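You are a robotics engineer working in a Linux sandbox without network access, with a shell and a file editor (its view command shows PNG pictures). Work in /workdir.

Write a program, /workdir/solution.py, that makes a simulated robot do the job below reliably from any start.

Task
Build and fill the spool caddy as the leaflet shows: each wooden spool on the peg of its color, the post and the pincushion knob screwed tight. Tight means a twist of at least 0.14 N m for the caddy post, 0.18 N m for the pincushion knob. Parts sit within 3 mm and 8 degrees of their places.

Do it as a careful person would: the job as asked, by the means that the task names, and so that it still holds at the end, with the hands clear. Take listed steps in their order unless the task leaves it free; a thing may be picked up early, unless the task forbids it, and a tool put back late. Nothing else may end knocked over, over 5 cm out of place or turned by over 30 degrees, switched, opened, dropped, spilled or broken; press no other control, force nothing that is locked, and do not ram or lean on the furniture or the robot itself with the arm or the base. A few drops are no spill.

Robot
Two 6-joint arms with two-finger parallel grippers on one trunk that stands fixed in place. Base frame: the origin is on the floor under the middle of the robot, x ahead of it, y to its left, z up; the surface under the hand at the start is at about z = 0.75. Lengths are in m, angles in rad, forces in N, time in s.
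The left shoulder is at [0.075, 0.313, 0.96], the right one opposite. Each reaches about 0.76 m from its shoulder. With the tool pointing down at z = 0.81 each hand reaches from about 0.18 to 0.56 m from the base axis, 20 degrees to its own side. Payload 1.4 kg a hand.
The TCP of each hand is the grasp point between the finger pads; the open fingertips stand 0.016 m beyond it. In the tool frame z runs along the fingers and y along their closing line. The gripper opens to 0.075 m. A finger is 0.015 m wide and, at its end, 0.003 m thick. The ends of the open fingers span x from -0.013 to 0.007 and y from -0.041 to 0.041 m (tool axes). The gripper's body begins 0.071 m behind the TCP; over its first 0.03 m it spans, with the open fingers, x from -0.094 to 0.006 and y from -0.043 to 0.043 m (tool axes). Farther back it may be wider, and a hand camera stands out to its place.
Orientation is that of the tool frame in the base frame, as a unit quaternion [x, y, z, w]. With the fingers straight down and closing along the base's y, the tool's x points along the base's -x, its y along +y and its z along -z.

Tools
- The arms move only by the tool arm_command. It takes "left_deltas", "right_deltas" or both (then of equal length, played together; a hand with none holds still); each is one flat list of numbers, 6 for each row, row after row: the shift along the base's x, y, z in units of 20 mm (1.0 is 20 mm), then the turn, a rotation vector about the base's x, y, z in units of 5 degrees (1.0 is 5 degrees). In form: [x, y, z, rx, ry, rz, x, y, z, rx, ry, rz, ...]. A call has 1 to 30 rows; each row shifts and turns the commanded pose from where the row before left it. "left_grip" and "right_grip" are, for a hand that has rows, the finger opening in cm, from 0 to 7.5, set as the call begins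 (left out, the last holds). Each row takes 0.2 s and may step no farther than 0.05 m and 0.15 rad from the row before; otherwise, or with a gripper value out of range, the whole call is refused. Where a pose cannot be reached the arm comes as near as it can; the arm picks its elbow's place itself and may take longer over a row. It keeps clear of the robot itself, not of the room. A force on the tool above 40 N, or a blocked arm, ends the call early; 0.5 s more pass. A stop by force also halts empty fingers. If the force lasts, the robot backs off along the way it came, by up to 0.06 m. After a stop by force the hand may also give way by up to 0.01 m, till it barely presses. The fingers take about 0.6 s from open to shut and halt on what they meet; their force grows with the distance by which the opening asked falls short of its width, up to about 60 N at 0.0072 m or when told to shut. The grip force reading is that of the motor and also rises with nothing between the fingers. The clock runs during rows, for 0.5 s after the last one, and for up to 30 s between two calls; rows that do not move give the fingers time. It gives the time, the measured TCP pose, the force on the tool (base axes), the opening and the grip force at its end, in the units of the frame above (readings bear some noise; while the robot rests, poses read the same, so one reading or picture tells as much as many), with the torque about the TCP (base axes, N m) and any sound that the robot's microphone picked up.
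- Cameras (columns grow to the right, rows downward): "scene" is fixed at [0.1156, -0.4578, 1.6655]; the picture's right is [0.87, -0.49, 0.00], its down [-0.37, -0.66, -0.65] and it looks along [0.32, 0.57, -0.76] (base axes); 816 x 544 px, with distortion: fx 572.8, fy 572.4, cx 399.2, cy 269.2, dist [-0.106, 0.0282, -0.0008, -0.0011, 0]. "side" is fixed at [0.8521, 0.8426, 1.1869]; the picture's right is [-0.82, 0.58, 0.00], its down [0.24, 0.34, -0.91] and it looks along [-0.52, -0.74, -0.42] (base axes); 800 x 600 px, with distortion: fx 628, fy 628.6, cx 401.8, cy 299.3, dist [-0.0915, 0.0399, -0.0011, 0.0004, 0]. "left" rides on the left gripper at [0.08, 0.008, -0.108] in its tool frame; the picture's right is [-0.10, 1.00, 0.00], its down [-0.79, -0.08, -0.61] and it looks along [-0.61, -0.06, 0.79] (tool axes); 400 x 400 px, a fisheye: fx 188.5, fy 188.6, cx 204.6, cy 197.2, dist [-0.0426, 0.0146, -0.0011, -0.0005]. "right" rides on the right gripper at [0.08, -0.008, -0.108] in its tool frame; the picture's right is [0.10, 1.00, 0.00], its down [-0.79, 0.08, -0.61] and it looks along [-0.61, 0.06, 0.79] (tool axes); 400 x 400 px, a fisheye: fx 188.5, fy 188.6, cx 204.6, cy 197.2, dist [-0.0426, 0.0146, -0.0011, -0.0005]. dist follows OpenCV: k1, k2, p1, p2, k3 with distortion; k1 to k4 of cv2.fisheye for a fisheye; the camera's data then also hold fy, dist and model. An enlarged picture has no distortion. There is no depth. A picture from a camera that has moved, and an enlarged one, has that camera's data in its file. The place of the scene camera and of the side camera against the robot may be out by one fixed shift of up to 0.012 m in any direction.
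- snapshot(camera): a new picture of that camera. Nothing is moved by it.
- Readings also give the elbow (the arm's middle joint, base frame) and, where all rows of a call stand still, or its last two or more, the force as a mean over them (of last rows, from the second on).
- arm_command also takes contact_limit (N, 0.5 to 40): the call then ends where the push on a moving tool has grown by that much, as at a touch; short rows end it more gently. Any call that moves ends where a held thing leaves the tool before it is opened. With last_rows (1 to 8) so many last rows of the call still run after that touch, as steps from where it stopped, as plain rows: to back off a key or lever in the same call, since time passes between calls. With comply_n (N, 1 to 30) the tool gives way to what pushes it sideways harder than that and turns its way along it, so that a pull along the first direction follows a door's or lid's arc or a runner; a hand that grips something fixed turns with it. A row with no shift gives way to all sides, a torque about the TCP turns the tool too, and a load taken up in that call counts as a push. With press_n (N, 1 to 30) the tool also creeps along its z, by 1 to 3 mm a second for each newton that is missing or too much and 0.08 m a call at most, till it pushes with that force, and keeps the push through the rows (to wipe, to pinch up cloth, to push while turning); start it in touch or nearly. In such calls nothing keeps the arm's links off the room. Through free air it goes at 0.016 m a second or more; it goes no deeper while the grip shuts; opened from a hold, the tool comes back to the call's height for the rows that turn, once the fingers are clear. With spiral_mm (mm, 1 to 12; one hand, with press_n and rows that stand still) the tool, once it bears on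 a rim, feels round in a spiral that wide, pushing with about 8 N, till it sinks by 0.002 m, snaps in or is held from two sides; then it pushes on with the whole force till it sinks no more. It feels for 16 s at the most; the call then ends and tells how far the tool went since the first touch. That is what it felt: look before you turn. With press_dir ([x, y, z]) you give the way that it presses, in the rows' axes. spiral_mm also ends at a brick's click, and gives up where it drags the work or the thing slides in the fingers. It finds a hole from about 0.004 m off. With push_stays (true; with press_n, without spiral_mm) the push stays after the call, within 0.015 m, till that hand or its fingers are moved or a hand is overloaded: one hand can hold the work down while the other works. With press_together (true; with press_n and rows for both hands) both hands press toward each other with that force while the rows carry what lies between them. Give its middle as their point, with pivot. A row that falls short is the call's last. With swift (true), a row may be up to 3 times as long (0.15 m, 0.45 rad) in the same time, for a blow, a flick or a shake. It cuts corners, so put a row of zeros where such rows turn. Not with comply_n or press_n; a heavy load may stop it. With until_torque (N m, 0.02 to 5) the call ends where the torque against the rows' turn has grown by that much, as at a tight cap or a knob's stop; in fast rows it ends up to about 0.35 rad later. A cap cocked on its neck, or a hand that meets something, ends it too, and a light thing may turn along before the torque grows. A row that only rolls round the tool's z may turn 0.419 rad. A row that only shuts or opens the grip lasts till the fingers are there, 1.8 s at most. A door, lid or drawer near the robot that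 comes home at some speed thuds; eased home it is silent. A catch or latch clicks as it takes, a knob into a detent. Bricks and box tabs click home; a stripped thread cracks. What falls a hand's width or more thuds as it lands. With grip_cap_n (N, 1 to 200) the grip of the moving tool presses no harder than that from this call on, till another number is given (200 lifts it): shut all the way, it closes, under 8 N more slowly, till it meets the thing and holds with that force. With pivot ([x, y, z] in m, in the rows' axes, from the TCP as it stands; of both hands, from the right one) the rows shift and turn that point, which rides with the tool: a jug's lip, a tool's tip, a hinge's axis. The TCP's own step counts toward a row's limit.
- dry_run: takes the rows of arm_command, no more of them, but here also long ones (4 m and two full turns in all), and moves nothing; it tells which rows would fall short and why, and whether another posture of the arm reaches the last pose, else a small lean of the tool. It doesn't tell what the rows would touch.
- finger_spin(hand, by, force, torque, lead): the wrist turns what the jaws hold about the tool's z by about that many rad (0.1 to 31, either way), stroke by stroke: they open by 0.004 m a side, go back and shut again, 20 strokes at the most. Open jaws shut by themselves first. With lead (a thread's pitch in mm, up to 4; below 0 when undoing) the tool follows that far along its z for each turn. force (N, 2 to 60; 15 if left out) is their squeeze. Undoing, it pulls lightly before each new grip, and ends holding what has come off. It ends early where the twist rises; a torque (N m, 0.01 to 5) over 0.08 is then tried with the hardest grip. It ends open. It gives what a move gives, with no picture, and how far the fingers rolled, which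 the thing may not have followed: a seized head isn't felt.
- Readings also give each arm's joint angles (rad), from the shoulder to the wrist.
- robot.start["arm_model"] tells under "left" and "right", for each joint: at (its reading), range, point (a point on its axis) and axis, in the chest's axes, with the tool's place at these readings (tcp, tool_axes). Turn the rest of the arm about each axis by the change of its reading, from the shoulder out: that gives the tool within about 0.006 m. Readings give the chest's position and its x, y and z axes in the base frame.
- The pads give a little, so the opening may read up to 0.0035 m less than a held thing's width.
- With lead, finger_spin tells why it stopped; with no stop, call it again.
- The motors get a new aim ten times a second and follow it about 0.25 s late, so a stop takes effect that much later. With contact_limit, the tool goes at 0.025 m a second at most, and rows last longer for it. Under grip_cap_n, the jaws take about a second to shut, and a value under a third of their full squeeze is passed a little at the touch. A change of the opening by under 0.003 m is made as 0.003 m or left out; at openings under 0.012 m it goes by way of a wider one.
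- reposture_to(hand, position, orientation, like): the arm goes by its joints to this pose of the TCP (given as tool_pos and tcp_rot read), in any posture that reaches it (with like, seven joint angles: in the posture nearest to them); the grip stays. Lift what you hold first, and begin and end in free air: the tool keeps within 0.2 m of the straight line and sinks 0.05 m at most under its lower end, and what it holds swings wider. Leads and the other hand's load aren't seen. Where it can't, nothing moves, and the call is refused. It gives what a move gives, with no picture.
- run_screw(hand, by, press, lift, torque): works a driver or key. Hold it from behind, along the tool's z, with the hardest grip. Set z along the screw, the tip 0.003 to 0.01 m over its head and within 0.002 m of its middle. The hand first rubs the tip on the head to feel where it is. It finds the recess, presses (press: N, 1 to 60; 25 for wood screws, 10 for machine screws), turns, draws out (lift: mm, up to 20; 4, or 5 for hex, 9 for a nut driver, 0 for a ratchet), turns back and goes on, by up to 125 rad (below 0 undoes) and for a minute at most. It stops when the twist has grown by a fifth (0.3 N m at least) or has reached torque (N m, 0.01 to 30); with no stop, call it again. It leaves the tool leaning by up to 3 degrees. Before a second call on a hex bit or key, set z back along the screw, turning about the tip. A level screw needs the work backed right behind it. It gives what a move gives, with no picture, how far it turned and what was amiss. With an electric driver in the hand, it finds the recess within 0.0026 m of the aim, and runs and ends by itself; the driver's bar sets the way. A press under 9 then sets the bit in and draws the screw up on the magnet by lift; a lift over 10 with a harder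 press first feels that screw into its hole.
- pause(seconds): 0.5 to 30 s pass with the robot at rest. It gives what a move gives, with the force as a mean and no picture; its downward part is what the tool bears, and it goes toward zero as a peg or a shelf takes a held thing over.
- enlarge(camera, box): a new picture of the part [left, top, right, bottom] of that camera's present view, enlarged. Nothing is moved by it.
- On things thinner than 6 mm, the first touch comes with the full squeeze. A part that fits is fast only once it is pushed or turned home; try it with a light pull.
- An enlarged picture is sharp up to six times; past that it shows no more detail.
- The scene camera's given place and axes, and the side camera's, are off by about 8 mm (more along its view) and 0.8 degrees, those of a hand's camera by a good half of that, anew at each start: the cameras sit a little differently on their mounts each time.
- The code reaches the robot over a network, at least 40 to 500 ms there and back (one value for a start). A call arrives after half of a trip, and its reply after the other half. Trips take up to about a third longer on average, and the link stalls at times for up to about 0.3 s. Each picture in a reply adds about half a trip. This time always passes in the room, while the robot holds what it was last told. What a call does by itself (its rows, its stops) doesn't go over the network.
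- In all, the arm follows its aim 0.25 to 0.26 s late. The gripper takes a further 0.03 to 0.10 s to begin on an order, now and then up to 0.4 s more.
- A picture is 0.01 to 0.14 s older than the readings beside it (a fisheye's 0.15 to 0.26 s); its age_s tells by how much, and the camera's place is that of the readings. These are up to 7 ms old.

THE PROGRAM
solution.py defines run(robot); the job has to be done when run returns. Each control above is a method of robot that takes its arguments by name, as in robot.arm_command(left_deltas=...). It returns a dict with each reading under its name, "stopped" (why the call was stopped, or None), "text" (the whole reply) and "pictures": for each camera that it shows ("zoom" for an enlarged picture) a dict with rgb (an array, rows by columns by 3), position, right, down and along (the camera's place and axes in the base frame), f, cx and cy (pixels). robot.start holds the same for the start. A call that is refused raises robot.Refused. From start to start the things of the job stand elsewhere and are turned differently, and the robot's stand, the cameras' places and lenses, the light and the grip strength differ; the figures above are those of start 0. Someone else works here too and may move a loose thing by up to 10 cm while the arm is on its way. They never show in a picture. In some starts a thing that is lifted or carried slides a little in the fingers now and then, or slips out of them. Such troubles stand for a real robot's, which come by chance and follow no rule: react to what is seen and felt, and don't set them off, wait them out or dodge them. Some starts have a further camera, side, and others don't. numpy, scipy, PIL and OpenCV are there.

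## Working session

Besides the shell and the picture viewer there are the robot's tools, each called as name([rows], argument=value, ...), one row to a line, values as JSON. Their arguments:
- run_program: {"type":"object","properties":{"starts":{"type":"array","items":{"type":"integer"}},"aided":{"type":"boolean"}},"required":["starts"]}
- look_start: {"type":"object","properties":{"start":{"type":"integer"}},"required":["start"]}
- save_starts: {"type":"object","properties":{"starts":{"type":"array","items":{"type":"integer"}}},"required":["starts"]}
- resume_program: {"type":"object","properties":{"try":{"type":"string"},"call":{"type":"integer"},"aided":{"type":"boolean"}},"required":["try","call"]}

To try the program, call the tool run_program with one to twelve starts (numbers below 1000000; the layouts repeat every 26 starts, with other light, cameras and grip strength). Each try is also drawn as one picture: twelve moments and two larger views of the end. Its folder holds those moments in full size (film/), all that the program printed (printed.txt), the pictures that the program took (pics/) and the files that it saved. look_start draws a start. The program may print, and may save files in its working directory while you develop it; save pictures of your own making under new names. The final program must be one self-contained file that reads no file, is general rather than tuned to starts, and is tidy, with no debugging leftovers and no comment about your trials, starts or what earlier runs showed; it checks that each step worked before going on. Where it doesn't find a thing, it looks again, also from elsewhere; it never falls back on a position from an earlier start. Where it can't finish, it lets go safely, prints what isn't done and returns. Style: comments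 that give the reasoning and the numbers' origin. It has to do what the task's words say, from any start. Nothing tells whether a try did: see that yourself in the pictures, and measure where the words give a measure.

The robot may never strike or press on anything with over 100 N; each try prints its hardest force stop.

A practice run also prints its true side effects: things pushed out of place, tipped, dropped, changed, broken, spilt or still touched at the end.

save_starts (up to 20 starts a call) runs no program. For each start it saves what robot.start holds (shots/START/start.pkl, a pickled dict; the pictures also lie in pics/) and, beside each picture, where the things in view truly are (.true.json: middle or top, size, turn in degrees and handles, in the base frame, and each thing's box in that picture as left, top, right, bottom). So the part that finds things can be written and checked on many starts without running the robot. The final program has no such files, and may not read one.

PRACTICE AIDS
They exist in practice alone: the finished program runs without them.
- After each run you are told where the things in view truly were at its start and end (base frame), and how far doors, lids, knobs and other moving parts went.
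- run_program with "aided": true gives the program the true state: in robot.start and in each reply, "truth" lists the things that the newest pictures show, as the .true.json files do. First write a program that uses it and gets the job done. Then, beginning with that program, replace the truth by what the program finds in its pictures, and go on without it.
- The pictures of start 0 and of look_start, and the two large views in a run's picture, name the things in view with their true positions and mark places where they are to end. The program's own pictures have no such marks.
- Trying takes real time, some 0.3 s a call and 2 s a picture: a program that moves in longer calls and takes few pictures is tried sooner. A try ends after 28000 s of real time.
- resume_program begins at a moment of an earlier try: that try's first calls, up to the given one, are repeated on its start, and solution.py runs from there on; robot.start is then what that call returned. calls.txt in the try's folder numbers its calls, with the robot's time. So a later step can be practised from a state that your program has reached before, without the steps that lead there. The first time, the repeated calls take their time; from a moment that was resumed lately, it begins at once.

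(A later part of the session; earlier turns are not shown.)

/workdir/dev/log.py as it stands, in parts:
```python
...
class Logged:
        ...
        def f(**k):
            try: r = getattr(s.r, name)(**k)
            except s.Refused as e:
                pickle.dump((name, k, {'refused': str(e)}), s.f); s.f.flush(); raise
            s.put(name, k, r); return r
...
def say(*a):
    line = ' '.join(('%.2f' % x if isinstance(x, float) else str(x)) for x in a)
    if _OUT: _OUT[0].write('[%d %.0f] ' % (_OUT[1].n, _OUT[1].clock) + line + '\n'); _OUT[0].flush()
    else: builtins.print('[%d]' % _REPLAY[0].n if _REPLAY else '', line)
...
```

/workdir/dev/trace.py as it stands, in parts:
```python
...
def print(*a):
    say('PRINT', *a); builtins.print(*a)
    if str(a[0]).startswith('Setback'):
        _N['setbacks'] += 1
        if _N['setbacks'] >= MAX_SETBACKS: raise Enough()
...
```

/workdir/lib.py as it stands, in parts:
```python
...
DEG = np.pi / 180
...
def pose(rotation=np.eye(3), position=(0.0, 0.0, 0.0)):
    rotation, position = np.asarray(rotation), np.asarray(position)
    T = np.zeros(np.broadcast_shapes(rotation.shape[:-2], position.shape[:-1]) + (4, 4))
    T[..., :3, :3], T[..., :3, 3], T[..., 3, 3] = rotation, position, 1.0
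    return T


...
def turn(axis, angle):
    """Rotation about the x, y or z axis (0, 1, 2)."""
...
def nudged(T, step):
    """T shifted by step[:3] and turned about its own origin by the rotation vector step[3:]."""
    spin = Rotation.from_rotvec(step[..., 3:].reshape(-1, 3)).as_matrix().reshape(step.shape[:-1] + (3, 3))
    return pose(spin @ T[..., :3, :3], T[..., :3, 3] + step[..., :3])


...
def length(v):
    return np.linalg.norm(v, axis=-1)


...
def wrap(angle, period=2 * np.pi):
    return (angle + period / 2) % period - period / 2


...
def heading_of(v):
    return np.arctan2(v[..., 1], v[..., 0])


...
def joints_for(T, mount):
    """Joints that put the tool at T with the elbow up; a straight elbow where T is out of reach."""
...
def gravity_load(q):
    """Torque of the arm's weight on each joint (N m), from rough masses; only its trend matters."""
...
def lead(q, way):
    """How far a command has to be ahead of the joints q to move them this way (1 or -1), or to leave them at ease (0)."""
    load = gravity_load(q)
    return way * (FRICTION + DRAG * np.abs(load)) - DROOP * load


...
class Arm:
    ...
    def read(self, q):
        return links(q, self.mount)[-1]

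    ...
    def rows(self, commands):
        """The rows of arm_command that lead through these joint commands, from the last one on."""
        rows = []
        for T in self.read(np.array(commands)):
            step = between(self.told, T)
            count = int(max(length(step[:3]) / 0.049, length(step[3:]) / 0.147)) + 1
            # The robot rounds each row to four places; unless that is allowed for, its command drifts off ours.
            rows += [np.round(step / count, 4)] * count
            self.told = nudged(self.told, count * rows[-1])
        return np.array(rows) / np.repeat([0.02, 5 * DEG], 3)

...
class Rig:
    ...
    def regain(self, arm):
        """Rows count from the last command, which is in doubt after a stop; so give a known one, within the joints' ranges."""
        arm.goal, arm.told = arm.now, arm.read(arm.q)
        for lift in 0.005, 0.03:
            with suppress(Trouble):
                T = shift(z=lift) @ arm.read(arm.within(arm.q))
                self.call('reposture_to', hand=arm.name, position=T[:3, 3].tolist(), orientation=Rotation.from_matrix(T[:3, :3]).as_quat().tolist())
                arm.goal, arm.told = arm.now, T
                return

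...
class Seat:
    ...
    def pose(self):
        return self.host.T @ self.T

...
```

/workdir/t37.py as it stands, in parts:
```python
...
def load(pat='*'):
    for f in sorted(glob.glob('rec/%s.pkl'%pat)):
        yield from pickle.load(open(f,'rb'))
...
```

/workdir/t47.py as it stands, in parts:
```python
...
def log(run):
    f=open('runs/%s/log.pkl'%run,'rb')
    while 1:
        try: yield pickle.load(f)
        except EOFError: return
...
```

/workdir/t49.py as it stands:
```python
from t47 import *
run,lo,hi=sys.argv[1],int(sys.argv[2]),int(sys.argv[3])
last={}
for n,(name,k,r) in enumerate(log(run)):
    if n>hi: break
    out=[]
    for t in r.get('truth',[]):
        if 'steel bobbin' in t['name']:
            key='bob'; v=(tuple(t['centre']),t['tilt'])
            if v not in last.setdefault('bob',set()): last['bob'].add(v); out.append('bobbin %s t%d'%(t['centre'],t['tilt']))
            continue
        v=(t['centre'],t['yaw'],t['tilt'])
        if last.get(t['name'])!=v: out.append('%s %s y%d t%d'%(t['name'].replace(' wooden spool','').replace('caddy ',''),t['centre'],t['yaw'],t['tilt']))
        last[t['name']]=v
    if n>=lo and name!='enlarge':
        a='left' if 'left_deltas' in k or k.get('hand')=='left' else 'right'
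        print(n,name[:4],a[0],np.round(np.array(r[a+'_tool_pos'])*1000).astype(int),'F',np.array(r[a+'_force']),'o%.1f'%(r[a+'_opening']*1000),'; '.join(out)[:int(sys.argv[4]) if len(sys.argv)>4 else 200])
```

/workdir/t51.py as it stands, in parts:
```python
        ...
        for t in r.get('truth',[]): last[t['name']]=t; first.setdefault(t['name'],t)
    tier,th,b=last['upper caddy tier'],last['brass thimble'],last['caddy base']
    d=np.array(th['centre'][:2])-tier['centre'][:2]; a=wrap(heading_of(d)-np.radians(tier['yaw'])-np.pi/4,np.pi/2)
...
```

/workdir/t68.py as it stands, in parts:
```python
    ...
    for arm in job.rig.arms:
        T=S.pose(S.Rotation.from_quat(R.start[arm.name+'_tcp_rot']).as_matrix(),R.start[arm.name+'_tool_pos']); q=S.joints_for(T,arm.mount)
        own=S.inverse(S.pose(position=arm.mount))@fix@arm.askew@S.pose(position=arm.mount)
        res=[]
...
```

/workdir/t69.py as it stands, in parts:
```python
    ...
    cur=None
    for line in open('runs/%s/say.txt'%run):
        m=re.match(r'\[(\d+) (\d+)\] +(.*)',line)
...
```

View /workdir/v/pics.png

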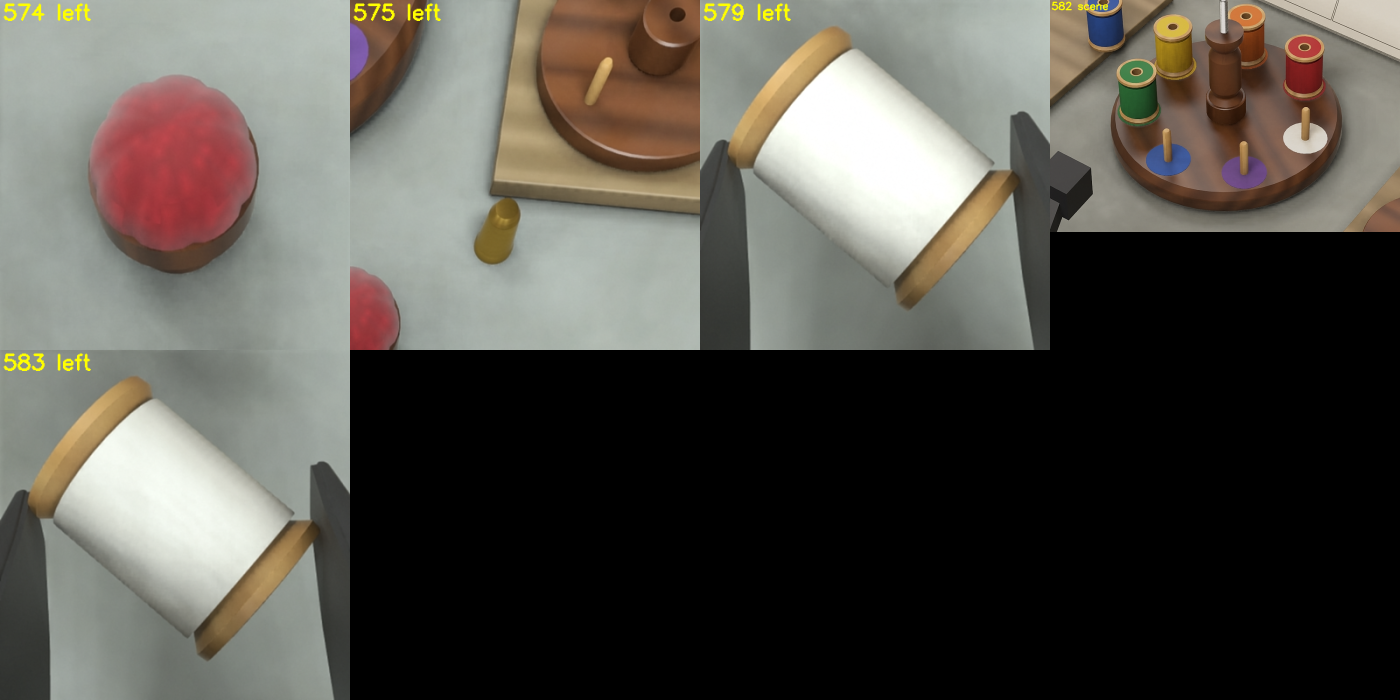

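```bash
cd /workdir; cat t47.py | head -20; grep -h "plan .* t[6-9][0-9] \|plan .* t1[0-9][0-9] " runs/02[6-9]*/say.txt runs/030*/say.txt | grep -v NONE | sed 's/  */ /g' | awk '{for(i=1;i<=NF;i++) if($i=="open") o=$(i+1); k=$4; if(k~/green|yellow|orange|red|white|purple|blue/)k="spool"; print k,o}' | sort | uniq -c
cat > t70.py <<'E'
from t47 import *
rad=[]
for run in sys.argv[1:]:
    fin=None
    for n,(name,k,r) in enumerate(log(run)):
        tr=r.get('truth',[])
        tier=[t for t in tr if t['name']=='upper caddy tier']
        if not tier or tier[0]['centre'][2]<0.84: continue
        for t in tr:
            if 'bobbin' in t['name'] or 'thimble' in t['name']:
                d=np.array(t['centre'])-tier[0]['centre']
                if length(d[:2])<0.05 and d[2]<0.008 and t['tilt']%180<2: rad.append((run,'thimble' in t['name'],length(d[:2])*1000,39*wrap(heading_of(d)-np.radians(tier[0]['yaw'])-np.pi/4,np.pi/2),d[2]*1000,tuple(t['centre']),tuple(tier[0]['centre'])))
rad=list(set(rad))
for th in (False,True):
    a=np.array([r[2:5] for r in rad if r[1]==th]); print(th,len(a),a.mean(0),a.std(0))
for run in sys.argv[1:]:
    a=np.array([r[2:5] for r in rad if r[1] and r[0]==run])
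    if len(a): print(run,len(a),a.mean(0).round(1))
E
python3 t70.py $(ls runs | grep ^030)
```

```text
# texts of calls that fell short
import pickle,sys,re,numpy as np
from lib import *
np.set_printoptions(precision=2,suppress=True,linewidth=200)
def log(run):
    f=open('runs/%s/log.pkl'%run,'rb')
    while 1:
        try: yield pickle.load(f)
        except EOFError: return
if __name__=='__main__':
  for run in sys.argv[1:]:
    prev=None
    for n,(name,k,r) in enumerate(log(run)):
        if 'refused' in r: print(run,n,'REFUSED',r['refused'][:250]); continue
        if n and (r.get('stopped') or 'out of reach' in r.get('text','')):
            a='left' if 'left_deltas' in k else 'right'
            mm=re.search(r'[^\n]*out of reach[^\n]*',r['text'])
            print(run[9:],n,len(k.get(a+'_deltas',[]))//6,'rows',np.array(prev[a+'_tool_pos']),'->',np.array(r[a+'_tool_pos']),np.array(r[a+'_joint angles']),'\n    ',r.get('stopped') or mm.group(0)[:330])
        if 'left_tool_pos' in r: prev=r
      1 bobbin 23
      3 bobbin 30
     12 bobbin 35
      1 bobbin 38
     47 post 44
     11 post 53
      1 post 75
     42 spool 44
      9 spool 53
      1 spool 60
      4 spool 66
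      8 spool 75
      3 thimble 33
False 338 [38.73 -0.03  2.1 ] [0.53 0.53 0.5 ]
True 61 [38.09 -0.2   7.  ] [0.95 1.   0.  ]
030_start0 11 [38.7  0.   7. ]
030_start15 7 [38.2  0.2  7. ]
030_start38 2 [40.2 -0.8  7. ]
030_start53 3 [36.9  0.2  7. ]
030_start54 3 [37.6 -0.8  7. ]
030_start56 3 [37.8  0.4  7. ]
030_start58 10 [37.2 -0.3  7. ]
030_start59 9 [39.  -1.1  7. ]
030_start61 3 [37.6  1.7  7. ]
030_start63 4 [38.5  1.3  7. ]
030_start65 6 [37.2 -1.5  7. ]
```

```bash
cd /workdir; cat > t71.py <<'E'
from t47 import *
for run in sys.argv[1:]:
    L=list(log(run)); lines=open('runs/%s/say.txt'%run).read().split('\n')
    idx=[i for i,l in enumerate(lines) if 'plan thimble' in l and ' seat ' in l]
    if not idx: continue
    i=idx[-1]; hand='left' if ' left ' in lines[i] else 'right'; gs=[]; ins=None
    for l in lines[i+1:]:
        if 'gauge' in l: gs.append(l)
        if 'inspect' in l or 'Setback' in l or 'stroke' in l: ins=l; break
    n=int(gs[-1].split()[0][1:])
    while 'left_tool_pos' not in L[n][2]: n-=1
    R=Rotation.from_quat(L[n][2][hand+'_tcp_rot']).as_matrix(); h=heading_of(-R[:,0]+R[:,2])
    offs=[];y0=None
    for name,k,r in L[n+3:]:
        tr={t['name']:t for t in r.get('truth',[])}
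        if 'brass thimble' in tr and 'upper caddy tier' in tr:
            t,T=tr['brass thimble'],tr['upper caddy tier']
            if t['centre'][2]-T['centre'][2]>0.0075: continue
            if y0 is None: y0=T['yaw']
            d=(np.array(t['centre'])-T['centre'])[:2]*1000; a=wrap(heading_of(d)-np.radians(T['yaw'])-np.pi/4,np.pi/2)
            ang=heading_of(d)-a-np.radians(T['yaw']-y0)
            offs.append((tuple(t['centre']),tuple(T['centre']),*(turn(2,ang-h)[:2,:2]@[length(d)-38.8,a*39]),np.degrees(wrap(ang-h))))
    o=np.array([x[2:] for x in set(offs)])
    print(run[4:],'true',o.mean(0).round(1),len(o),'| last',re.sub(' +',' ',gs[-1].split('gauge')[1].split('sup')[0]),'|',re.sub(' +',' ',ins.split(']',1)[1])[:70],len(gs))
E
python3 t71.py $(ls runs | grep '^030\|^029\|^028')
```

```text
start14 true [   0.6    0.1 -176.2] 3 | last  [ 0.04 -1.09 16.57] lean [ 0.86 -1.4 0. ] +  |  inspect [ 0.59 -0.61 0.11] lean [-0.35 -0.45 0. ] +++ sup dheld  2
start3 true [  -0.2   -0.3 -170. ] 2 | last  [ 0.79 0.56 15.04] lean [2.16 0.24 0. ] +  |  inspect [-1.03 0.12 -0.18] lean [0.32 0.91 0. ] ++ sup dheld  4
start39 true [  1.4   0.7 166. ] 3 | last  [ 0.51 0.34 18.09] lean [ 0.58 -0.3 0. ] +  |  inspect [0.46 0.88 0.76] lean [-0.21 -1.54 0. ] +-+ sup dheld  2
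start4 true [  1.4  -0.  179.1] 8 | last  [ 2.2 -0.82 17.97] lean [0.66 0.45 0. ] +  |  inspect [-0.18 0.55 -0.01] lean [0.17 1.23 0. ] ++ sup dheld  2
start5 true [   1.8    0.8 -158.4] 5 | last  [-0.14 -1.77 19.19] lean [0.98 0.86 0. ] +  |  inspect [ 0.52 -0.45 0.58] lean [1.04 1.01 0. ] ++ sup dheld  4
start7 true [   0.6   -1.3 -169. ] 7 | last  [ 1.25 -0.8 19.86] lean [ 0.88 -0.32 0. ] +  |  inspect [ 0.85 -1.23 -0.14] lean [-0.09 0.44 0. ] ++ sup dheld  2
start8 true [   1.2   -0.  -161.4] 3 | last  [-0.08 -0.56 20.67] lean [ 1.14 -0.44 0. ] +  |  inspect [ 1.6 -0.01 -0.11] lean [0.27 0.14 0. ] ++ sup dheld  3
start9 true [  -0.1   -2.5 -173.7] 8 | last  [-0.57 -0.46 15.98] lean [-0.35 0.84 0. ] +  |  inspect [ 0.12 -2.39 -0.05] lean [-0.1 -0.73 0. ] ++ sup dheld  4
start0 true [  0.1  -0.  179. ] 11 | last  [0.48 0.02 1.5 ] lean [-1.23 1.05 0. ] ++  |  inspect [ 0.3 -0.02 -0.08] lean [ 0.65 -0.8 0. ] +++ sup dheld  4
start15 true [   0.6   -0.1 -173.2] 7 | last  [ 1. -0.15 1. ] lean [0.93 1.36 0. ] +  |  inspect [ 0.08 -0.34 -0.12] lean [-0.63 1.21 0. ] +++ sup dheld  4
start38 true [ 1.6  0.4 44.9] 2 | last  [ 0.76 -0.01 0.76] lean [-3.73 -1.78 0. ] ++  |  inspect [ 0.69 0.06 -0.07] lean [ 0.61 -0.62 0. ] ++++ sup dheld  3
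start53 true [   1.8    0.4 -161.2] 3 | last  [0.04 0.46 3.72] lean [ 0.37 -3.93 0. ] +  |  PRINT Setback: the upper tier is not where it was. 5
start54 true [   1.1    1.  -173.2] 3 | last  [ 0.32 -0.19 0.89] lean [2.89 1.05 0. ] +  |  inspect [-0.06 0.01 0.74] lean [ 0.1 -0.36 0. ] + sup dheld  3
start56 true [   1.1   -0.3 -176.1] 3 | last  [ 0.53 -0.47 2.49] lean [ 1.19 -2.85 0. ] ++  |  inspect [ 0.1 -0.7 0.52] lean [-0.52 -0.22 0. ] ++ sup dheld  5
start58 true [  1.6   0.1 175.3] 10 | last  [0.96 0.53 3.77] lean [0.11 0.33 0. ] +  |  inspect [ 2.01 0.7 -0.33] lean [0.61 0.08 0. ] ++ sup dheld  3
start59 true [  -0.4    1.1 -168.5] 9 | last  [0.76 0.51 0.44] lean [2.55 0.23 0. ] +  |  inspect [-0.33 0.69 -0.03] lean [ 0.1 -0.1 0. ] ++ sup dheld  3
start61 true [   1.6   -1.4 -164.2] 3 | last  [ 0.67 -0.69 3.94] lean [ 1.79 -0.07 0. ] +  |  inspect [-1.7 -0.63 1.21] lean [0.53 1.99 0. ] ++ sup dheld  4
start63 true [   0.9   -1.2 -166.4] 3 | last  [ 0.94 -0.37 4.47] lean [ 2.79 -0.07 0. ] ++  |  inspect [ 0.19 0.62 -0.12] lean [3.19 2.37 0. ] ++++ sup dheld  3
start65 true [  2.1   1.3 170.7] 5 | last  [0.54 1.16 0.97] lean [-0.67 1.59 0. ] +  |  inspect [ 1.04 1.38 -0.07] lean [-0.93 -0.21 0. ] +++ sup dheld  4
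```

```bash
cd /workdir; for s in 61 63 58; do n=$(grep "plan thimble" runs/030_start$s/say.txt | tail -1 | sed 's/^\[\([0-9]*\).*/\1/'); echo == $s $n; ./sy 030 $s $n $((n+42)) 150; done; n=$(grep "plan thimble" runs/030_start61/say.txt | tail -1 | sed 's/^\[\([0-9]*\).*/\1/'); python3 t49.py 030_start61 $((n+10)) $((n+32)) 170
```

```text
== 61 967
[967 1743] plan thimble [366 -224 760] t0 right cost 2.08 seat pitch 52 open 33 q [-0.03 0.38 1.14 -0.61 0.65 -0.64]
[970 1756] hover [1.24 -0.94 0.] [367 -225 760] t0 ok
[971 1760] down err [1.26 -0.91 0.75] F [1.1 1. 5.3]
[974 1764] held [-0.5 0.35 -1.69] swing 2.6 open 15.9/7.2 sup 0.91
[976 1769] held [0.14 -0.09 -0.15] swing 0.1 open 15.9/7.2 sup 0.96
[977 1769] gauge [-5.52 -1.28 28.6] lean [-0. 0.1 0.] + sup 0.98
[980 1775] aim 235:2.2@6 235:0.7@7 3:0.2@6
[981 1775] gauge [0.72 -0.85 20.11] lean [0.98 -0.57 0.] + sup 0.87
[988 1787] aim 23:1.5@20 236:1.7@20 23:1.6@21 3:2.5@12 3:1.8@22 3:2.0@13 3:0.4@18
[990 1789] gauge [1.23 0.63 0.51] lean [2.38 0. 0.] + sup 0.82
[997 1801] aim 2:0.8@0 236:0.7@15 36:2.0@21 36:2.2@13 36:1.6@22 3:1.3@21 2:1.3@21 2:1.2@20
[999 1803] gauge [0.67 -0.69 3.94] lean [1.79 -0.07 0.] + sup 0.83
[1003 1806] inspect [-1.7 -0.63 1.21] lean [0.53 1.99 0.] ++ sup
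[1007 1824] down err [0.51 0.11 1.06] F [1.3 -0.4 3.9]
== 63 791
[791 1359] plan thimble [521 -335 760] t0 right cost 1.64 seat pitch 45 open 33 q [-0.09 0.61 0.59 -0.43 0.07 -0.06]
[794 1371] hover [-1.02 -0.11 0.] [520 -335 760] t0 ok
[795 1374] down err [0.8 -0.67 1.17] F [0.3 0.8 3.8]
[798 1377] held [0.26 0.31 -2.68] swing 2.0 open 15.9/7.2 sup 0.87
[800 1383] held [0.29 0.02 -0.41] swing 0.3 open 15.5/7.2 sup 0.94
[802 1383] gauge [-4.19 1.85 25.43] lean [0.9 -0.06 0.] ++ sup 0.92
[806 1390] aim 235:2.4@6 35:1.3@2 56:0.4@2 2:0.4@2
[808 1390] gauge [-0.24 -0.07 15.9] lean [1.32 -0.51 0.] ++ sup 0.87
[811 1395] aim 236:2.6@23 3:2.1@14 3:0.3@19
[814 1397] gauge [0.94 -0.37 4.47] lean [2.79 -0.07 0.] ++ sup 0.69
[820 1401] inspect [0.19 0.62 -0.12] lean [3.19 2.37 0.] ++++ sup
[823 1411] down err [0.73 -0.05 -0.71] F [-3.6 0.8 1.7]
[829 1420] stroke 57 2.00 caddy 52.1 off [-2.51 4.31] drift [-7.3 11.54] [-83.0, -88.0, 6.0, -16.0]
== 58 1237
[1237 2184] inspect [0.02 -0.1 0.16] lean [0.08 -0.33 0.] + sup
[1237 2184] plan thimble [636 -2 760] t0 right cost 0.98 seat pitch 40 open 33 q [0.49 1.24 -0.76 0.33 -0. -0.07]
[1239 2191] hover [-1.56 -0.11 0.] [635 -2 760] t0 ok
[1240 2194] down err [-0.05 -1.07 -3.16] F [2.6 1.2 2.5]
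[1243 2197] held [0.05 -0.11 0.66] swing 0.3 open 16.1/7.2 sup 0.95
[1245 2202] held [0.24 -0.04 -0.47] swing 0.7 open 16.1/7.2 sup 0.82
[1246 2202] gauge [-6.07 1.09 26.83] lean [-0.3 -1.2 0.] + sup 0.86
[1251 2211] aim 123:1.1@6 36:0.8@6 36:0.9@4 3:1.0@6 36:0.3@4
[1252 2211] gauge [0.32 -0.94 17.84] lean [-0.32 -0.37 0.] + sup 0.79
[1256 2218] aim 236:1.8@23 23:0.9@21 3:0.9@21 3:0.5@18
[1258 2220] gauge [0.96 0.53 3.77] lean [0.11 0.33 0.] + sup 0.64
[1262 2224] inspect [2.01 0.7 -0.33] lean [0.61 0.08 0.] ++ sup
[1266 2241] down err [-0.16 -0.49 0.52] F [-0.3 1.2 3.2]
[1271 2254] stroke 100 2.00 caddy 97.6 off [-0.39 -0.5] drift [2.41 -0.54] [137.0, 76.0, -44.0, -55.0]
[1276 2270] stroke 100 0.00 caddy 99.0 off [-1.64 0.01] drift [1.17 -0.8] [38.0, -23.0, -143.0, -155.0]
977 arm_ r [546  82 894] F [3.9 1.  0.9] o15.9 brass thimble [0.548, 0.085, 0.887] y-173 t1
978 arm_ r [548  84 896] F [3.5 1.8 2. ] o15.9 brass thimble [0.549, 0.087, 0.888] y-173 t1
979 arm_ r [547  84 895] F [3.5 1.  0.2] o15.9 brass thimble [0.549, 0.087, 0.887] y-173 t1
981 arm_ r [547  84 895] F [-4.  -2.3 -0.6] o15.9 brass thimble [0.549, 0.087, 0.887] y-172 t1
982 arm_ r [547  84 894] F [-9.9 -5.2 -1.7] o15.9 brass thimble [0.548, 0.087, 0.887] y-173 t1
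983 arm_ r [550  86 896] F [-2.8 -2.3 -1. ] o15.9 brass thimble [0.551, 0.089, 0.888] y-173 t1
984 arm_ r [545  84 888] F [-7.  -4.6 -2.8] o15.9 brass thimble [0.547, 0.086, 0.88] y-173 t2
985 arm_ r [549  87 897] F [-3.5 -1.8 -1.9] o15.9 brass thimble [0.552, 0.089, 0.889] y-173 t1
986 arm_ r [546  84 889] F [-5.4 -2.7 -2.9] o15.9 brass thimble [0.548, 0.087, 0.881] y-173 t2
987 arm_ r [548  85 893] F [5.9 2.9 0.2] o15.9 brass thimble [0.55, 0.088, 0.886] y-173 t1
988 arm_ r [546  84 876] F [ 0.8 -0.2  0. ] o15.9 brass thimble [0.548, 0.087, 0.868] y-173 t2
990 arm_ r [547  83 892] F [ 1.1  1.3 -0.9] o15.9 brass thimble [0.549, 0.087, 0.884] y-171 t1
991 arm_ r [551  84 898] F [7.  4.5 0.6] o15.9 brass thimble [0.552, 0.088, 0.89] y-171 t1
992 arm_ r [547  81 890] F [-4.4 -1.9 -2. ] o15.9 brass thimble [0.547, 0.086, 0.882] y-172 t1
993 arm_ r [551  84 899] F [3.5 2.  1.3] o15.9 brass thimble [0.551, 0.089, 0.891] y-172 t1
994 arm_ r [550  85 898] F [6.7 2.8 0.2] o15.9 brass thimble [0.551, 0.089, 0.89] y-172 t1
995 arm_ r [549  85 897] F [-2.8 -1.3 -1.6] o15.9 brass thimble [0.551, 0.088, 0.89] y-172 t1
996 arm_ r [549  85 897] F [ 1.  -0.1  0.9] o15.9 brass thimble [0.551, 0.089, 0.89] y-172 t1
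997 arm_ r [548  83 879] F [-0.2  0.   0.1] o15.8 brass thimble [0.549, 0.087, 0.871] y-172 t1
999 arm_ r [548  82 878] F [3.  1.9 0.8] o25.8 brass thimble [0.549, 0.087, 0.868] y-172 t0
```

```bash
cd /workdir; cat > t72.py <<'E'
# requested vs achieved in jogs
from t47 import *
U=np.repeat([0.02,5*DEG],3); out=[]
for run in sys.argv[1:]:
    told={}; q={}
    mount={'left':np.array([0.06,0.3,0.96]),'right':np.array([0.06,-0.3,0.96])}
    for n,(name,k,r) in enumerate(log(run)):
        if 'refused' in r: continue
        before=dict(q)
        if 'left_tool_pos' in r:
            for a in mount: q[a]=joints_for(pose(Rotation.from_quat(r[a+'_tcp_rot']).as_matrix(),r[a+'_tool_pos']),mount[a])
        if name=='reposture_to': told[k['hand']]=pose(Rotation.from_quat(k['orientation']).as_matrix(),k['position'])
        if name=='arm_command':
            a='left' if 'left_deltas' in k else 'right'
            rows=np.array(k[a+'_deltas']).reshape(-1,6)*U; Ts=[]
            for row in rows: told[a]=nudged(told[a],row); Ts.append(told[a])
            qs=joints_for(np.array(Ts),mount[a])
            if 4<=len(rows)<=8 and np.abs(rows[-3:-1]).max()<2e-4 and np.abs(qs[-1]-qs[-2]).max()>0.003:
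                way=np.sign(qs[-2]-qs[-1])*(np.abs(qs[-2]-qs[-1])>0.003)
                goal=qs[-1]-lead(qs[-1],0)
                out.append((run,a,n,way,goal-before[a],q[a]-before[a],goal,gravity_load(goal),len(rows)))
pickle.dump(out,open('jogs.pkl','wb')); print(len(out))
E
python3 t72.py $(ls runs | grep '^030\|^029')
cat > t73.py <<'E'
import pickle,numpy as np
np.set_printoptions(precision=2,suppress=True,linewidth=200)
J=pickle.load(open('jogs.pkl','rb'))
for j in (0,1,2,3,4,5):
  for w in (1,-1):
    rows=[(r,a,n,req[j]*w*1e3,(got[j]-req[j])*w*1e3,load[j],goal[j]) for r,a,n,way,req,got,goal,load,k in J if way[j]==w]
    if len(rows)<10: continue
    e=np.array([x[4] for x in rows]); req=np.array([x[3] for x in rows]); load=np.array([x[5] for x in rows])
    # explained by previous in the same run/arm
    prev={};pairs=[];near=[];hist={};hm=[]
    for r,a,n,rq,ov,_,_ in rows:
        if (r,a) in prev:
            pairs.append((prev[r,a][1],ov))
            if n-prev[r,a][0]<25: near.append((prev[r,a][1],ov))
            hm.append((hist[r,a],ov))
        prev[r,a]=n,ov; hist[r,a]=hist.get((r,a),0)*0.65+0.35*ov
    p,nr,hm=np.array(pairs),np.array(near),np.array(hm)
    print('j%d %+d n%4d req med %5.1f  over mean %5.1f sd %4.1f  pct'%(j+1,w,len(e),np.median(req),e.mean(),e.std()),np.percentile(e,[10,50,90]),'corr prev %.2f near %.2f ema %.2f resid %.1f'%(np.corrcoef(p.T)[0,1],np.corrcoef(nr.T)[0,1] if len(nr)>3 else 0,np.corrcoef(hm.T)[0,1],(hm[:,1]-hm[:,0]).std()),'load %.2f req %.2f'%(np.corrcoef(load,e)[0,1],np.corrcoef(req,e)[0,1]))
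E
python3 t73.py
```

```text
2576
j1 +1 n  15 req med   4.7  over mean  -0.6 sd  1.6  pct [-2.19 -1.18  1.91] corr prev 0.67 near 0.84 ema 0.60 resid 1.3 load nan req 0.04
j1 -1 n 106 req med   5.0  over mean  -0.4 sd  3.7  pct [-4.83 -1.08  5.34] corr prev 0.84 near 0.90 ema 0.86 resid 2.1 load nan req 0.13
j2 +1 n1318 req med  16.1  over mean  -3.5 sd  4.8  pct [-8.97 -3.74  2.27] corr prev 0.48 near 0.51 ema 0.62 resid 3.9 load -0.28 req 0.04
j2 -1 n 190 req med   7.2  over mean  -4.5 sd  4.9  pct [-9.09 -5.38  2.91] corr prev 0.64 near 0.72 ema 0.54 resid 4.3 load 0.17 req 0.04
j3 +1 n 486 req med   6.9  over mean  -2.6 sd  6.9  pct [-9.74 -4.02  6.77] corr prev 0.32 near 0.35 ema 0.38 resid 6.5 load 0.18 req 0.01
j3 -1 n1024 req med   7.9  over mean  -1.0 sd  8.1  pct [-9.06 -2.03  9.46] corr prev 0.58 near 0.66 ema 0.67 resid 6.1 load -0.06 req -0.06
j4 -1 n  22 req med  11.3  over mean  -8.5 sd  6.5  pct [-12.36 -10.86  -4.69] corr prev 0.56 near 0.56 ema 0.48 resid 3.4 load -0.83 req 0.57
j5 +1 n 296 req med   9.6  over mean  -2.6 sd  5.0  pct [-7.37 -3.47  1.39] corr prev 0.71 near 0.81 ema 0.69 resid 3.7 load 0.39 req 0.13
j5 -1 n  38 req med   9.6  over mean  -0.7 sd  6.7  pct [-8.42 -2.33  9.37] corr prev 0.81 near 0.73 ema 0.81 resid 4.5 load -0.15 req 0.08
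j6 +1 n 452 req med  13.7  over mean  -1.5 sd  4.4  pct [-6.65 -1.06  3.5 ] corr prev 0.66 near 0.74 ema 0.74 resid 3.0 load 0.06 req -0.19
j6 -1 n 550 req med  14.7  over mean  -0.9 sd  4.9  pct [-6.86 -1.11  5.04] corr prev 0.75 near 0.80 ema 0.80 resid 3.0 load 0.06 req 0.03
numpy/lib/_function_base_impl.py:3065: RuntimeWarning: invalid value encountered in divide
  c /= stddev[:, None]
numpy/lib/_function_base_impl.py:3066: RuntimeWarning: invalid value encountered in divide
  c /= stddev[None, :]
```

```bash
cd /workdir; cat > t74.py <<'E'
import pickle,numpy as np
np.set_printoptions(precision=2,suppress=True,linewidth=200)
J=pickle.load(open('jogs.pkl','rb'))
for j in (1,2,4,5):
  for g in (0.2,0.35,0.5,0.7):
    h={};X=[];Y=[]
    for r,a,n,way,req,got,goal,load,k in J:
        w=way[j]
        if not w: continue
        if j==1 and np.abs(way).sum()==1 and w>0 and req[1]>0.012: continue
        ov=np.clip((got[j]-req[j])*w*1e3,-12,12)
        X.append((h.get((r,a,w),0),h.get((r,a,-w),0),1)); Y.append(ov)
        h[r,a,w]=h.get((r,a,w),0)*(1-g)+g*ov
    X,Y=np.array(X),np.array(Y); c=np.linalg.lstsq(X,Y,rcond=None)[0]
    print('j%d g%.2f n%d rms %.1f -> same only %.1f, fit %.1f'%(j+1,g,len(Y),np.sqrt((Y**2).mean()),np.sqrt(((Y-X[:,0])**2).mean()),(Y-X@c).std()),c)
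for run in sorted({x[0] for x in J}):
  if run[:3]=='030':
   for arm in 'left','right':
    print(run[4:],arm,*['j%d%s %5.1f(%d)'%(j+1,'+-'[w<0],np.mean(v) if v else 0,len(v)) for j,w in((1,1),(1,-1),(2,1),(2,-1),(5,1),(5,-1)) for v in [[(got[j]-req[j])*w*1e3 for r,a,n,way,req,got,*_ in J if r==run and a==arm and way[j]==w]]])
# elbow: distribution of achieved for small requests
a=np.array([(req[2]*way[2]*1e3,got[2]*way[2]*1e3) for r,a,n,way,req,got,*_ in J if way[2]])
for lo,hi in((0,5),(5,7),(7,10),(10,15),(15,30)):
    s=a[(a[:,0]>lo)&(a[:,0]<=hi)]; print(lo,hi,len(s),np.histogram(s[:,1],[-9,0.7,2,4,6,8,10,13,16,20,25,60])[0])
E
python3 t74.py
```

```text
j2 g0.20 n1160 rms 5.7 -> same only 3.7, fit 3.6 [ 0.82 -0.23 -1.47]
j2 g0.35 n1160 rms 5.7 -> same only 3.6, fit 3.5 [ 0.77 -0.21 -1.33]
j2 g0.50 n1160 rms 5.7 -> same only 3.6, fit 3.4 [ 0.72 -0.2  -1.33]
j2 g0.70 n1160 rms 5.7 -> same only 3.7, fit 3.5 [ 0.66 -0.2  -1.42]
j3 g0.20 n1510 rms 6.7 -> same only 5.4, fit 5.4 [ 0.87 -0.14 -0.32]
j3 g0.35 n1510 rms 6.7 -> same only 5.5, fit 5.4 [ 0.74 -0.16 -0.35]
j3 g0.50 n1510 rms 6.7 -> same only 5.7, fit 5.5 [ 0.66 -0.17 -0.37]
j3 g0.70 n1510 rms 6.7 -> same only 6.0, fit 5.6 [ 0.56 -0.17 -0.41]
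j5 g0.20 n334 rms 5.4 -> same only 4.0, fit 3.9 [ 1.09 -0.47 -0.67]
j5 g0.35 n334 rms 5.4 -> same only 3.7, fit 3.7 [ 0.94 -0.28 -0.61]
j5 g0.50 n334 rms 5.4 -> same only 3.6, fit 3.6 [ 0.86 -0.21 -0.65]
j5 g0.70 n334 rms 5.4 -> same only 3.7, fit 3.6 [ 0.78 -0.18 -0.75]
j6 g0.20 n1002 rms 4.5 -> same only 3.1, fit 3.0 [ 0.97 -0.25 -0.39]
j6 g0.35 n1002 rms 4.5 -> same only 3.0, fit 2.9 [ 0.84 -0.22 -0.38]
j6 g0.50 n1002 rms 4.5 -> same only 3.0, fit 2.9 [ 0.76 -0.23 -0.4 ]
j6 g0.70 n1002 rms 4.5 -> same only 3.1, fit 3.0 [ 0.67 -0.25 -0.45]
start0 left j2+  -4.1(35) j2-   0.0(0) j3+  -3.2(1) j3-  -4.4(56) j6+  -2.1(21) j6-  -0.6(19)
start0 right j2+  -4.2(25) j2-  -4.6(5) j3+  -0.1(3) j3-  -3.9(14) j6+  -5.1(2) j6-  -1.8(2)
start10 left j2+  -3.6(36) j2-  -2.5(5) j3+   0.5(9) j3-  -3.4(30) j6+   3.3(3) j6-  -6.2(26)
start10 right j2+   0.9(2) j2-   0.0(0) j3+  -8.5(2) j3-   5.0(1) j6+  -0.6(1) j6-   0.0(0)
start15 left j2+  -0.1(21) j2-  -5.4(3) j3+  -3.5(11) j3-  -0.7(24) j6+  -1.5(16) j6-  -3.6(2)
start15 right j2+  -4.5(25) j2-  -1.5(2) j3+   1.3(21) j3-   4.8(20) j6+   1.7(9) j6-   0.9(7)
start38 left j2+  -2.4(51) j2-  -6.8(14) j3+  -7.1(27) j3-   0.1(43) j6+   1.2(19) j6-  -2.1(16)
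start38 right j2+   0.0(0) j2-   0.0(0) j3+   0.0(0) j3-   0.0(0) j6+   0.0(0) j6-   0.0(0)
start53 left j2+  -2.2(31) j2-  -3.4(15) j3+  -1.6(18) j3-   4.1(17) j6+  -2.2(10) j6-   1.4(14)
start53 right j2+  -3.2(8) j2-  -5.8(5) j3+   1.2(7) j3-   5.2(7) j6+   1.2(2) j6-   2.6(4)
start54 left j2+  -3.9(45) j2-   7.7(1) j3+  -2.8(6) j3-  -4.1(46) j6+  -1.6(25) j6-  -1.4(6)
start54 right j2+  -2.4(15) j2-  -6.9(3) j3+  -3.3(8) j3-   7.7(8) j6+   1.1(4) j6-   0.8(2)
start56 left j2+   0.9(21) j2-  -3.2(7) j3+  -3.7(18) j3-   4.4(15) j6+  -4.8(6) j6-  -0.9(5)
start56 right j2+  -3.4(19) j2-   2.6(1) j3+  -3.4(8) j3-  -1.0(13) j6+   0.0(8) j6-   0.0(6)
start58 left j2+   3.2(55) j2-  -7.6(20) j3+  -8.2(43) j3-  15.4(41) j6+   2.4(19) j6-  -5.3(67)
start58 right j2+  -4.6(41) j2-   0.0(0) j3+  -1.8(18) j3-   3.3(16) j6+  -3.4(8) j6-   2.6(4)
start59 left j2+  -1.3(31) j2-  -6.7(4) j3+  -6.6(13) j3-   1.6(22) j6+  -3.2(13) j6-   0.2(12)
start59 right j2+  -5.5(68) j2-  -0.8(3) j3+   3.0(12) j3-  -0.4(36) j6+   0.6(8) j6-  -3.2(17)
start61 left j2+  -3.9(35) j2-  -6.5(5) j3+  -1.2(9) j3-  -3.8(44) j6+   1.4(17) j6-  -1.5(15)
start61 right j2+  -4.1(20) j2-  -4.9(6) j3+   7.9(10) j3-   4.4(16) j6+  -3.7(7) j6-   0.3(1)
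start63 left j2+  -1.2(16) j2-   0.0(0) j3+  -4.3(13) j3-   2.1(12) j6+  -6.1(7) j6-  -0.0(6)
start63 right j2+  -1.2(29) j2-   1.0(6) j3+  -1.3(18) j3-   2.8(25) j6+  -1.0(12) j6-   2.4(4)
start65 left j2+  -4.1(44) j2-   1.4(1) j3+   3.4(5) j3-  -3.5(46) j6+   1.0(17) j6-   1.1(20)
start65 right j2+  -3.4(5) j2-   0.0(0) j3+  -5.2(4) j3-   3.5(2) j6+  -3.3(1) j6-   2.9(1)
0 5 385 [149  65  64  28  26  19  12   5   4   5   8]
5 7 314 [90 56 32 38 26 11 21 13 14  7  5]
7 10 271 [85 31 30 15 23 23 19 19 18  4  4]
10 15 240 [46 20 26 22 11 18 27 22 17 18 13]
15 30 228 [11  4  5  5  1 16 20 26 39 41 60]
```

```bash
cd /workdir; for f in runs/02[6-9]*/say.txt runs/030*/say.txt; do grep -A3 "plan .* t[6-9][0-9] .* \(seat\|stage.*\) pitch .* open \(75\|66\|60\|38\) " $f | sed 's/  */ /g' | cut -c1-110 | grep -v "hover\|down err\|^--" | sed "s|^|${f:5:12} |"; done
```

```text
027_start10/ [385 593] plan white [481 375 774] t90 left cost 3.17 seat pitch -45 open 66 q [ 0.57 0.78 0.43 0.24 -0.78 -1.
027_start10/ [393 612] PRINT Setback: the white spool is not to be seen in the hand.
027_start10/ [464 733] plan white [679 -74 777] t86 right cost 3.91 stage [0.4 0.04] t0 pitch 55 open 75 q [ 0.25 1.16 -0.5
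027_start10/ [469 759] plan white [680 -83 772] t75 left cost 11.21 spin 135 pitch 58 open 75 q [-0.61 1.37 -0.89 0.09 0.24
027_start10/ [484 810] plan white [680 -83 772] t75 left cost 11.48 seat pitch 58 open 75 q [-0.61 1.37 -0.89 0.09 0.24 -0.
027_start10/ [491 822] plan white [689 -48 775] t34 right cost 8.92 stage [ 0.29 -0.34] t90 pitch 50 open 44 q [ 0.45 1.35 
027_start13/ [220 358] plan green [472 539 765] t90 left cost 3.44 seat pitch -25 open 75 q [ 0.78 1.01 -0.28 0.84 -0.45 -1
027_start13/ [229 379] held [13.68 1.47 4.45] swing 3.8 open 27.8/20.2 sup 0.99
029_start14/ [167 263] plan post [535 361 765] t90 left cost 3.32 stage [ 0.24 -0.17] t90 pitch 10 open 75 q [ 0.17 1. -0.4
029_start14/ [181 315] held [-2.18 -0.16 3.38] swing 0.2 open 22.3/15.0 sup 0.85
029_start14/ [440 895] plan red [462 88 765] t90 left cost 3.62 seat pitch -35 open 66 q [-0.2 1.09 -0.35 0.92 -0.63 -1.21]
029_start14/ [444 904] GONE purple [518 263 779] t0
029_start14/ [479 904] search None False cpu 2.65 red err [0 2 1] t90; white err [-1 0 0] t0; purple none; blue err [-3 4 0
029_start39/ [1010 1583] plan blue [541 133 831] t90 left cost 8.77 stage [0.23 0.14] t90 pitch -25 open 60 q [-0.55 1.08 -
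029_start39/ [1014 1666] GONE thimble [622 281 824] t66
029_start39/ [1044 1666] search None False cpu 2.20 blue err [-59 -85 41] t0; thimble none
029_start39/ [1049 1686] plan blue [541 133 831] t90 left cost 10.15 stage [0.28 0.26] t90 pitch 25 open 75 q [-0.28 0.97 -
029_start39/ [1053 1729] PRINT Setback: the fingers missed the blue spool.
029_start39/ [1119 1736] plan blue [566 177 809] t89 left cost 60.96 seat pitch -30 open 75 q [ 0.02 0.91 -0.22 0.75 -0.54 
029_start39/ [1123 1827] plan blue [570 170 808] t0 right cost 15.91 stage [0.4 0.24] t0 pitch 66 open 44 q [ 0.6 1.32 -0.8
029_start39/ [1127 1873] GONE blue [570 170 808] t0
030_start38/ [571 1154] plan white [398 40 765] t90 left cost 3.79 seat pitch -40 open 75 q [-0.97 1.19 -0.49 1.22 0.55 1.0
030_start38/ [580 1178] PRINT Setback: the white spool is not to be seen in the hand.
030_start58/ [688 1020] plan white [360 121 765] t90 left cost 2.83 seat pitch -40 open 66 q [-0.09 0.7 0.58 0.31 -0.7 -1.5
030_start58/ [695 1041] held [ 7.12 -0.16 3.45] swing 1.2 open 27.8/20.2 sup 0.74
```

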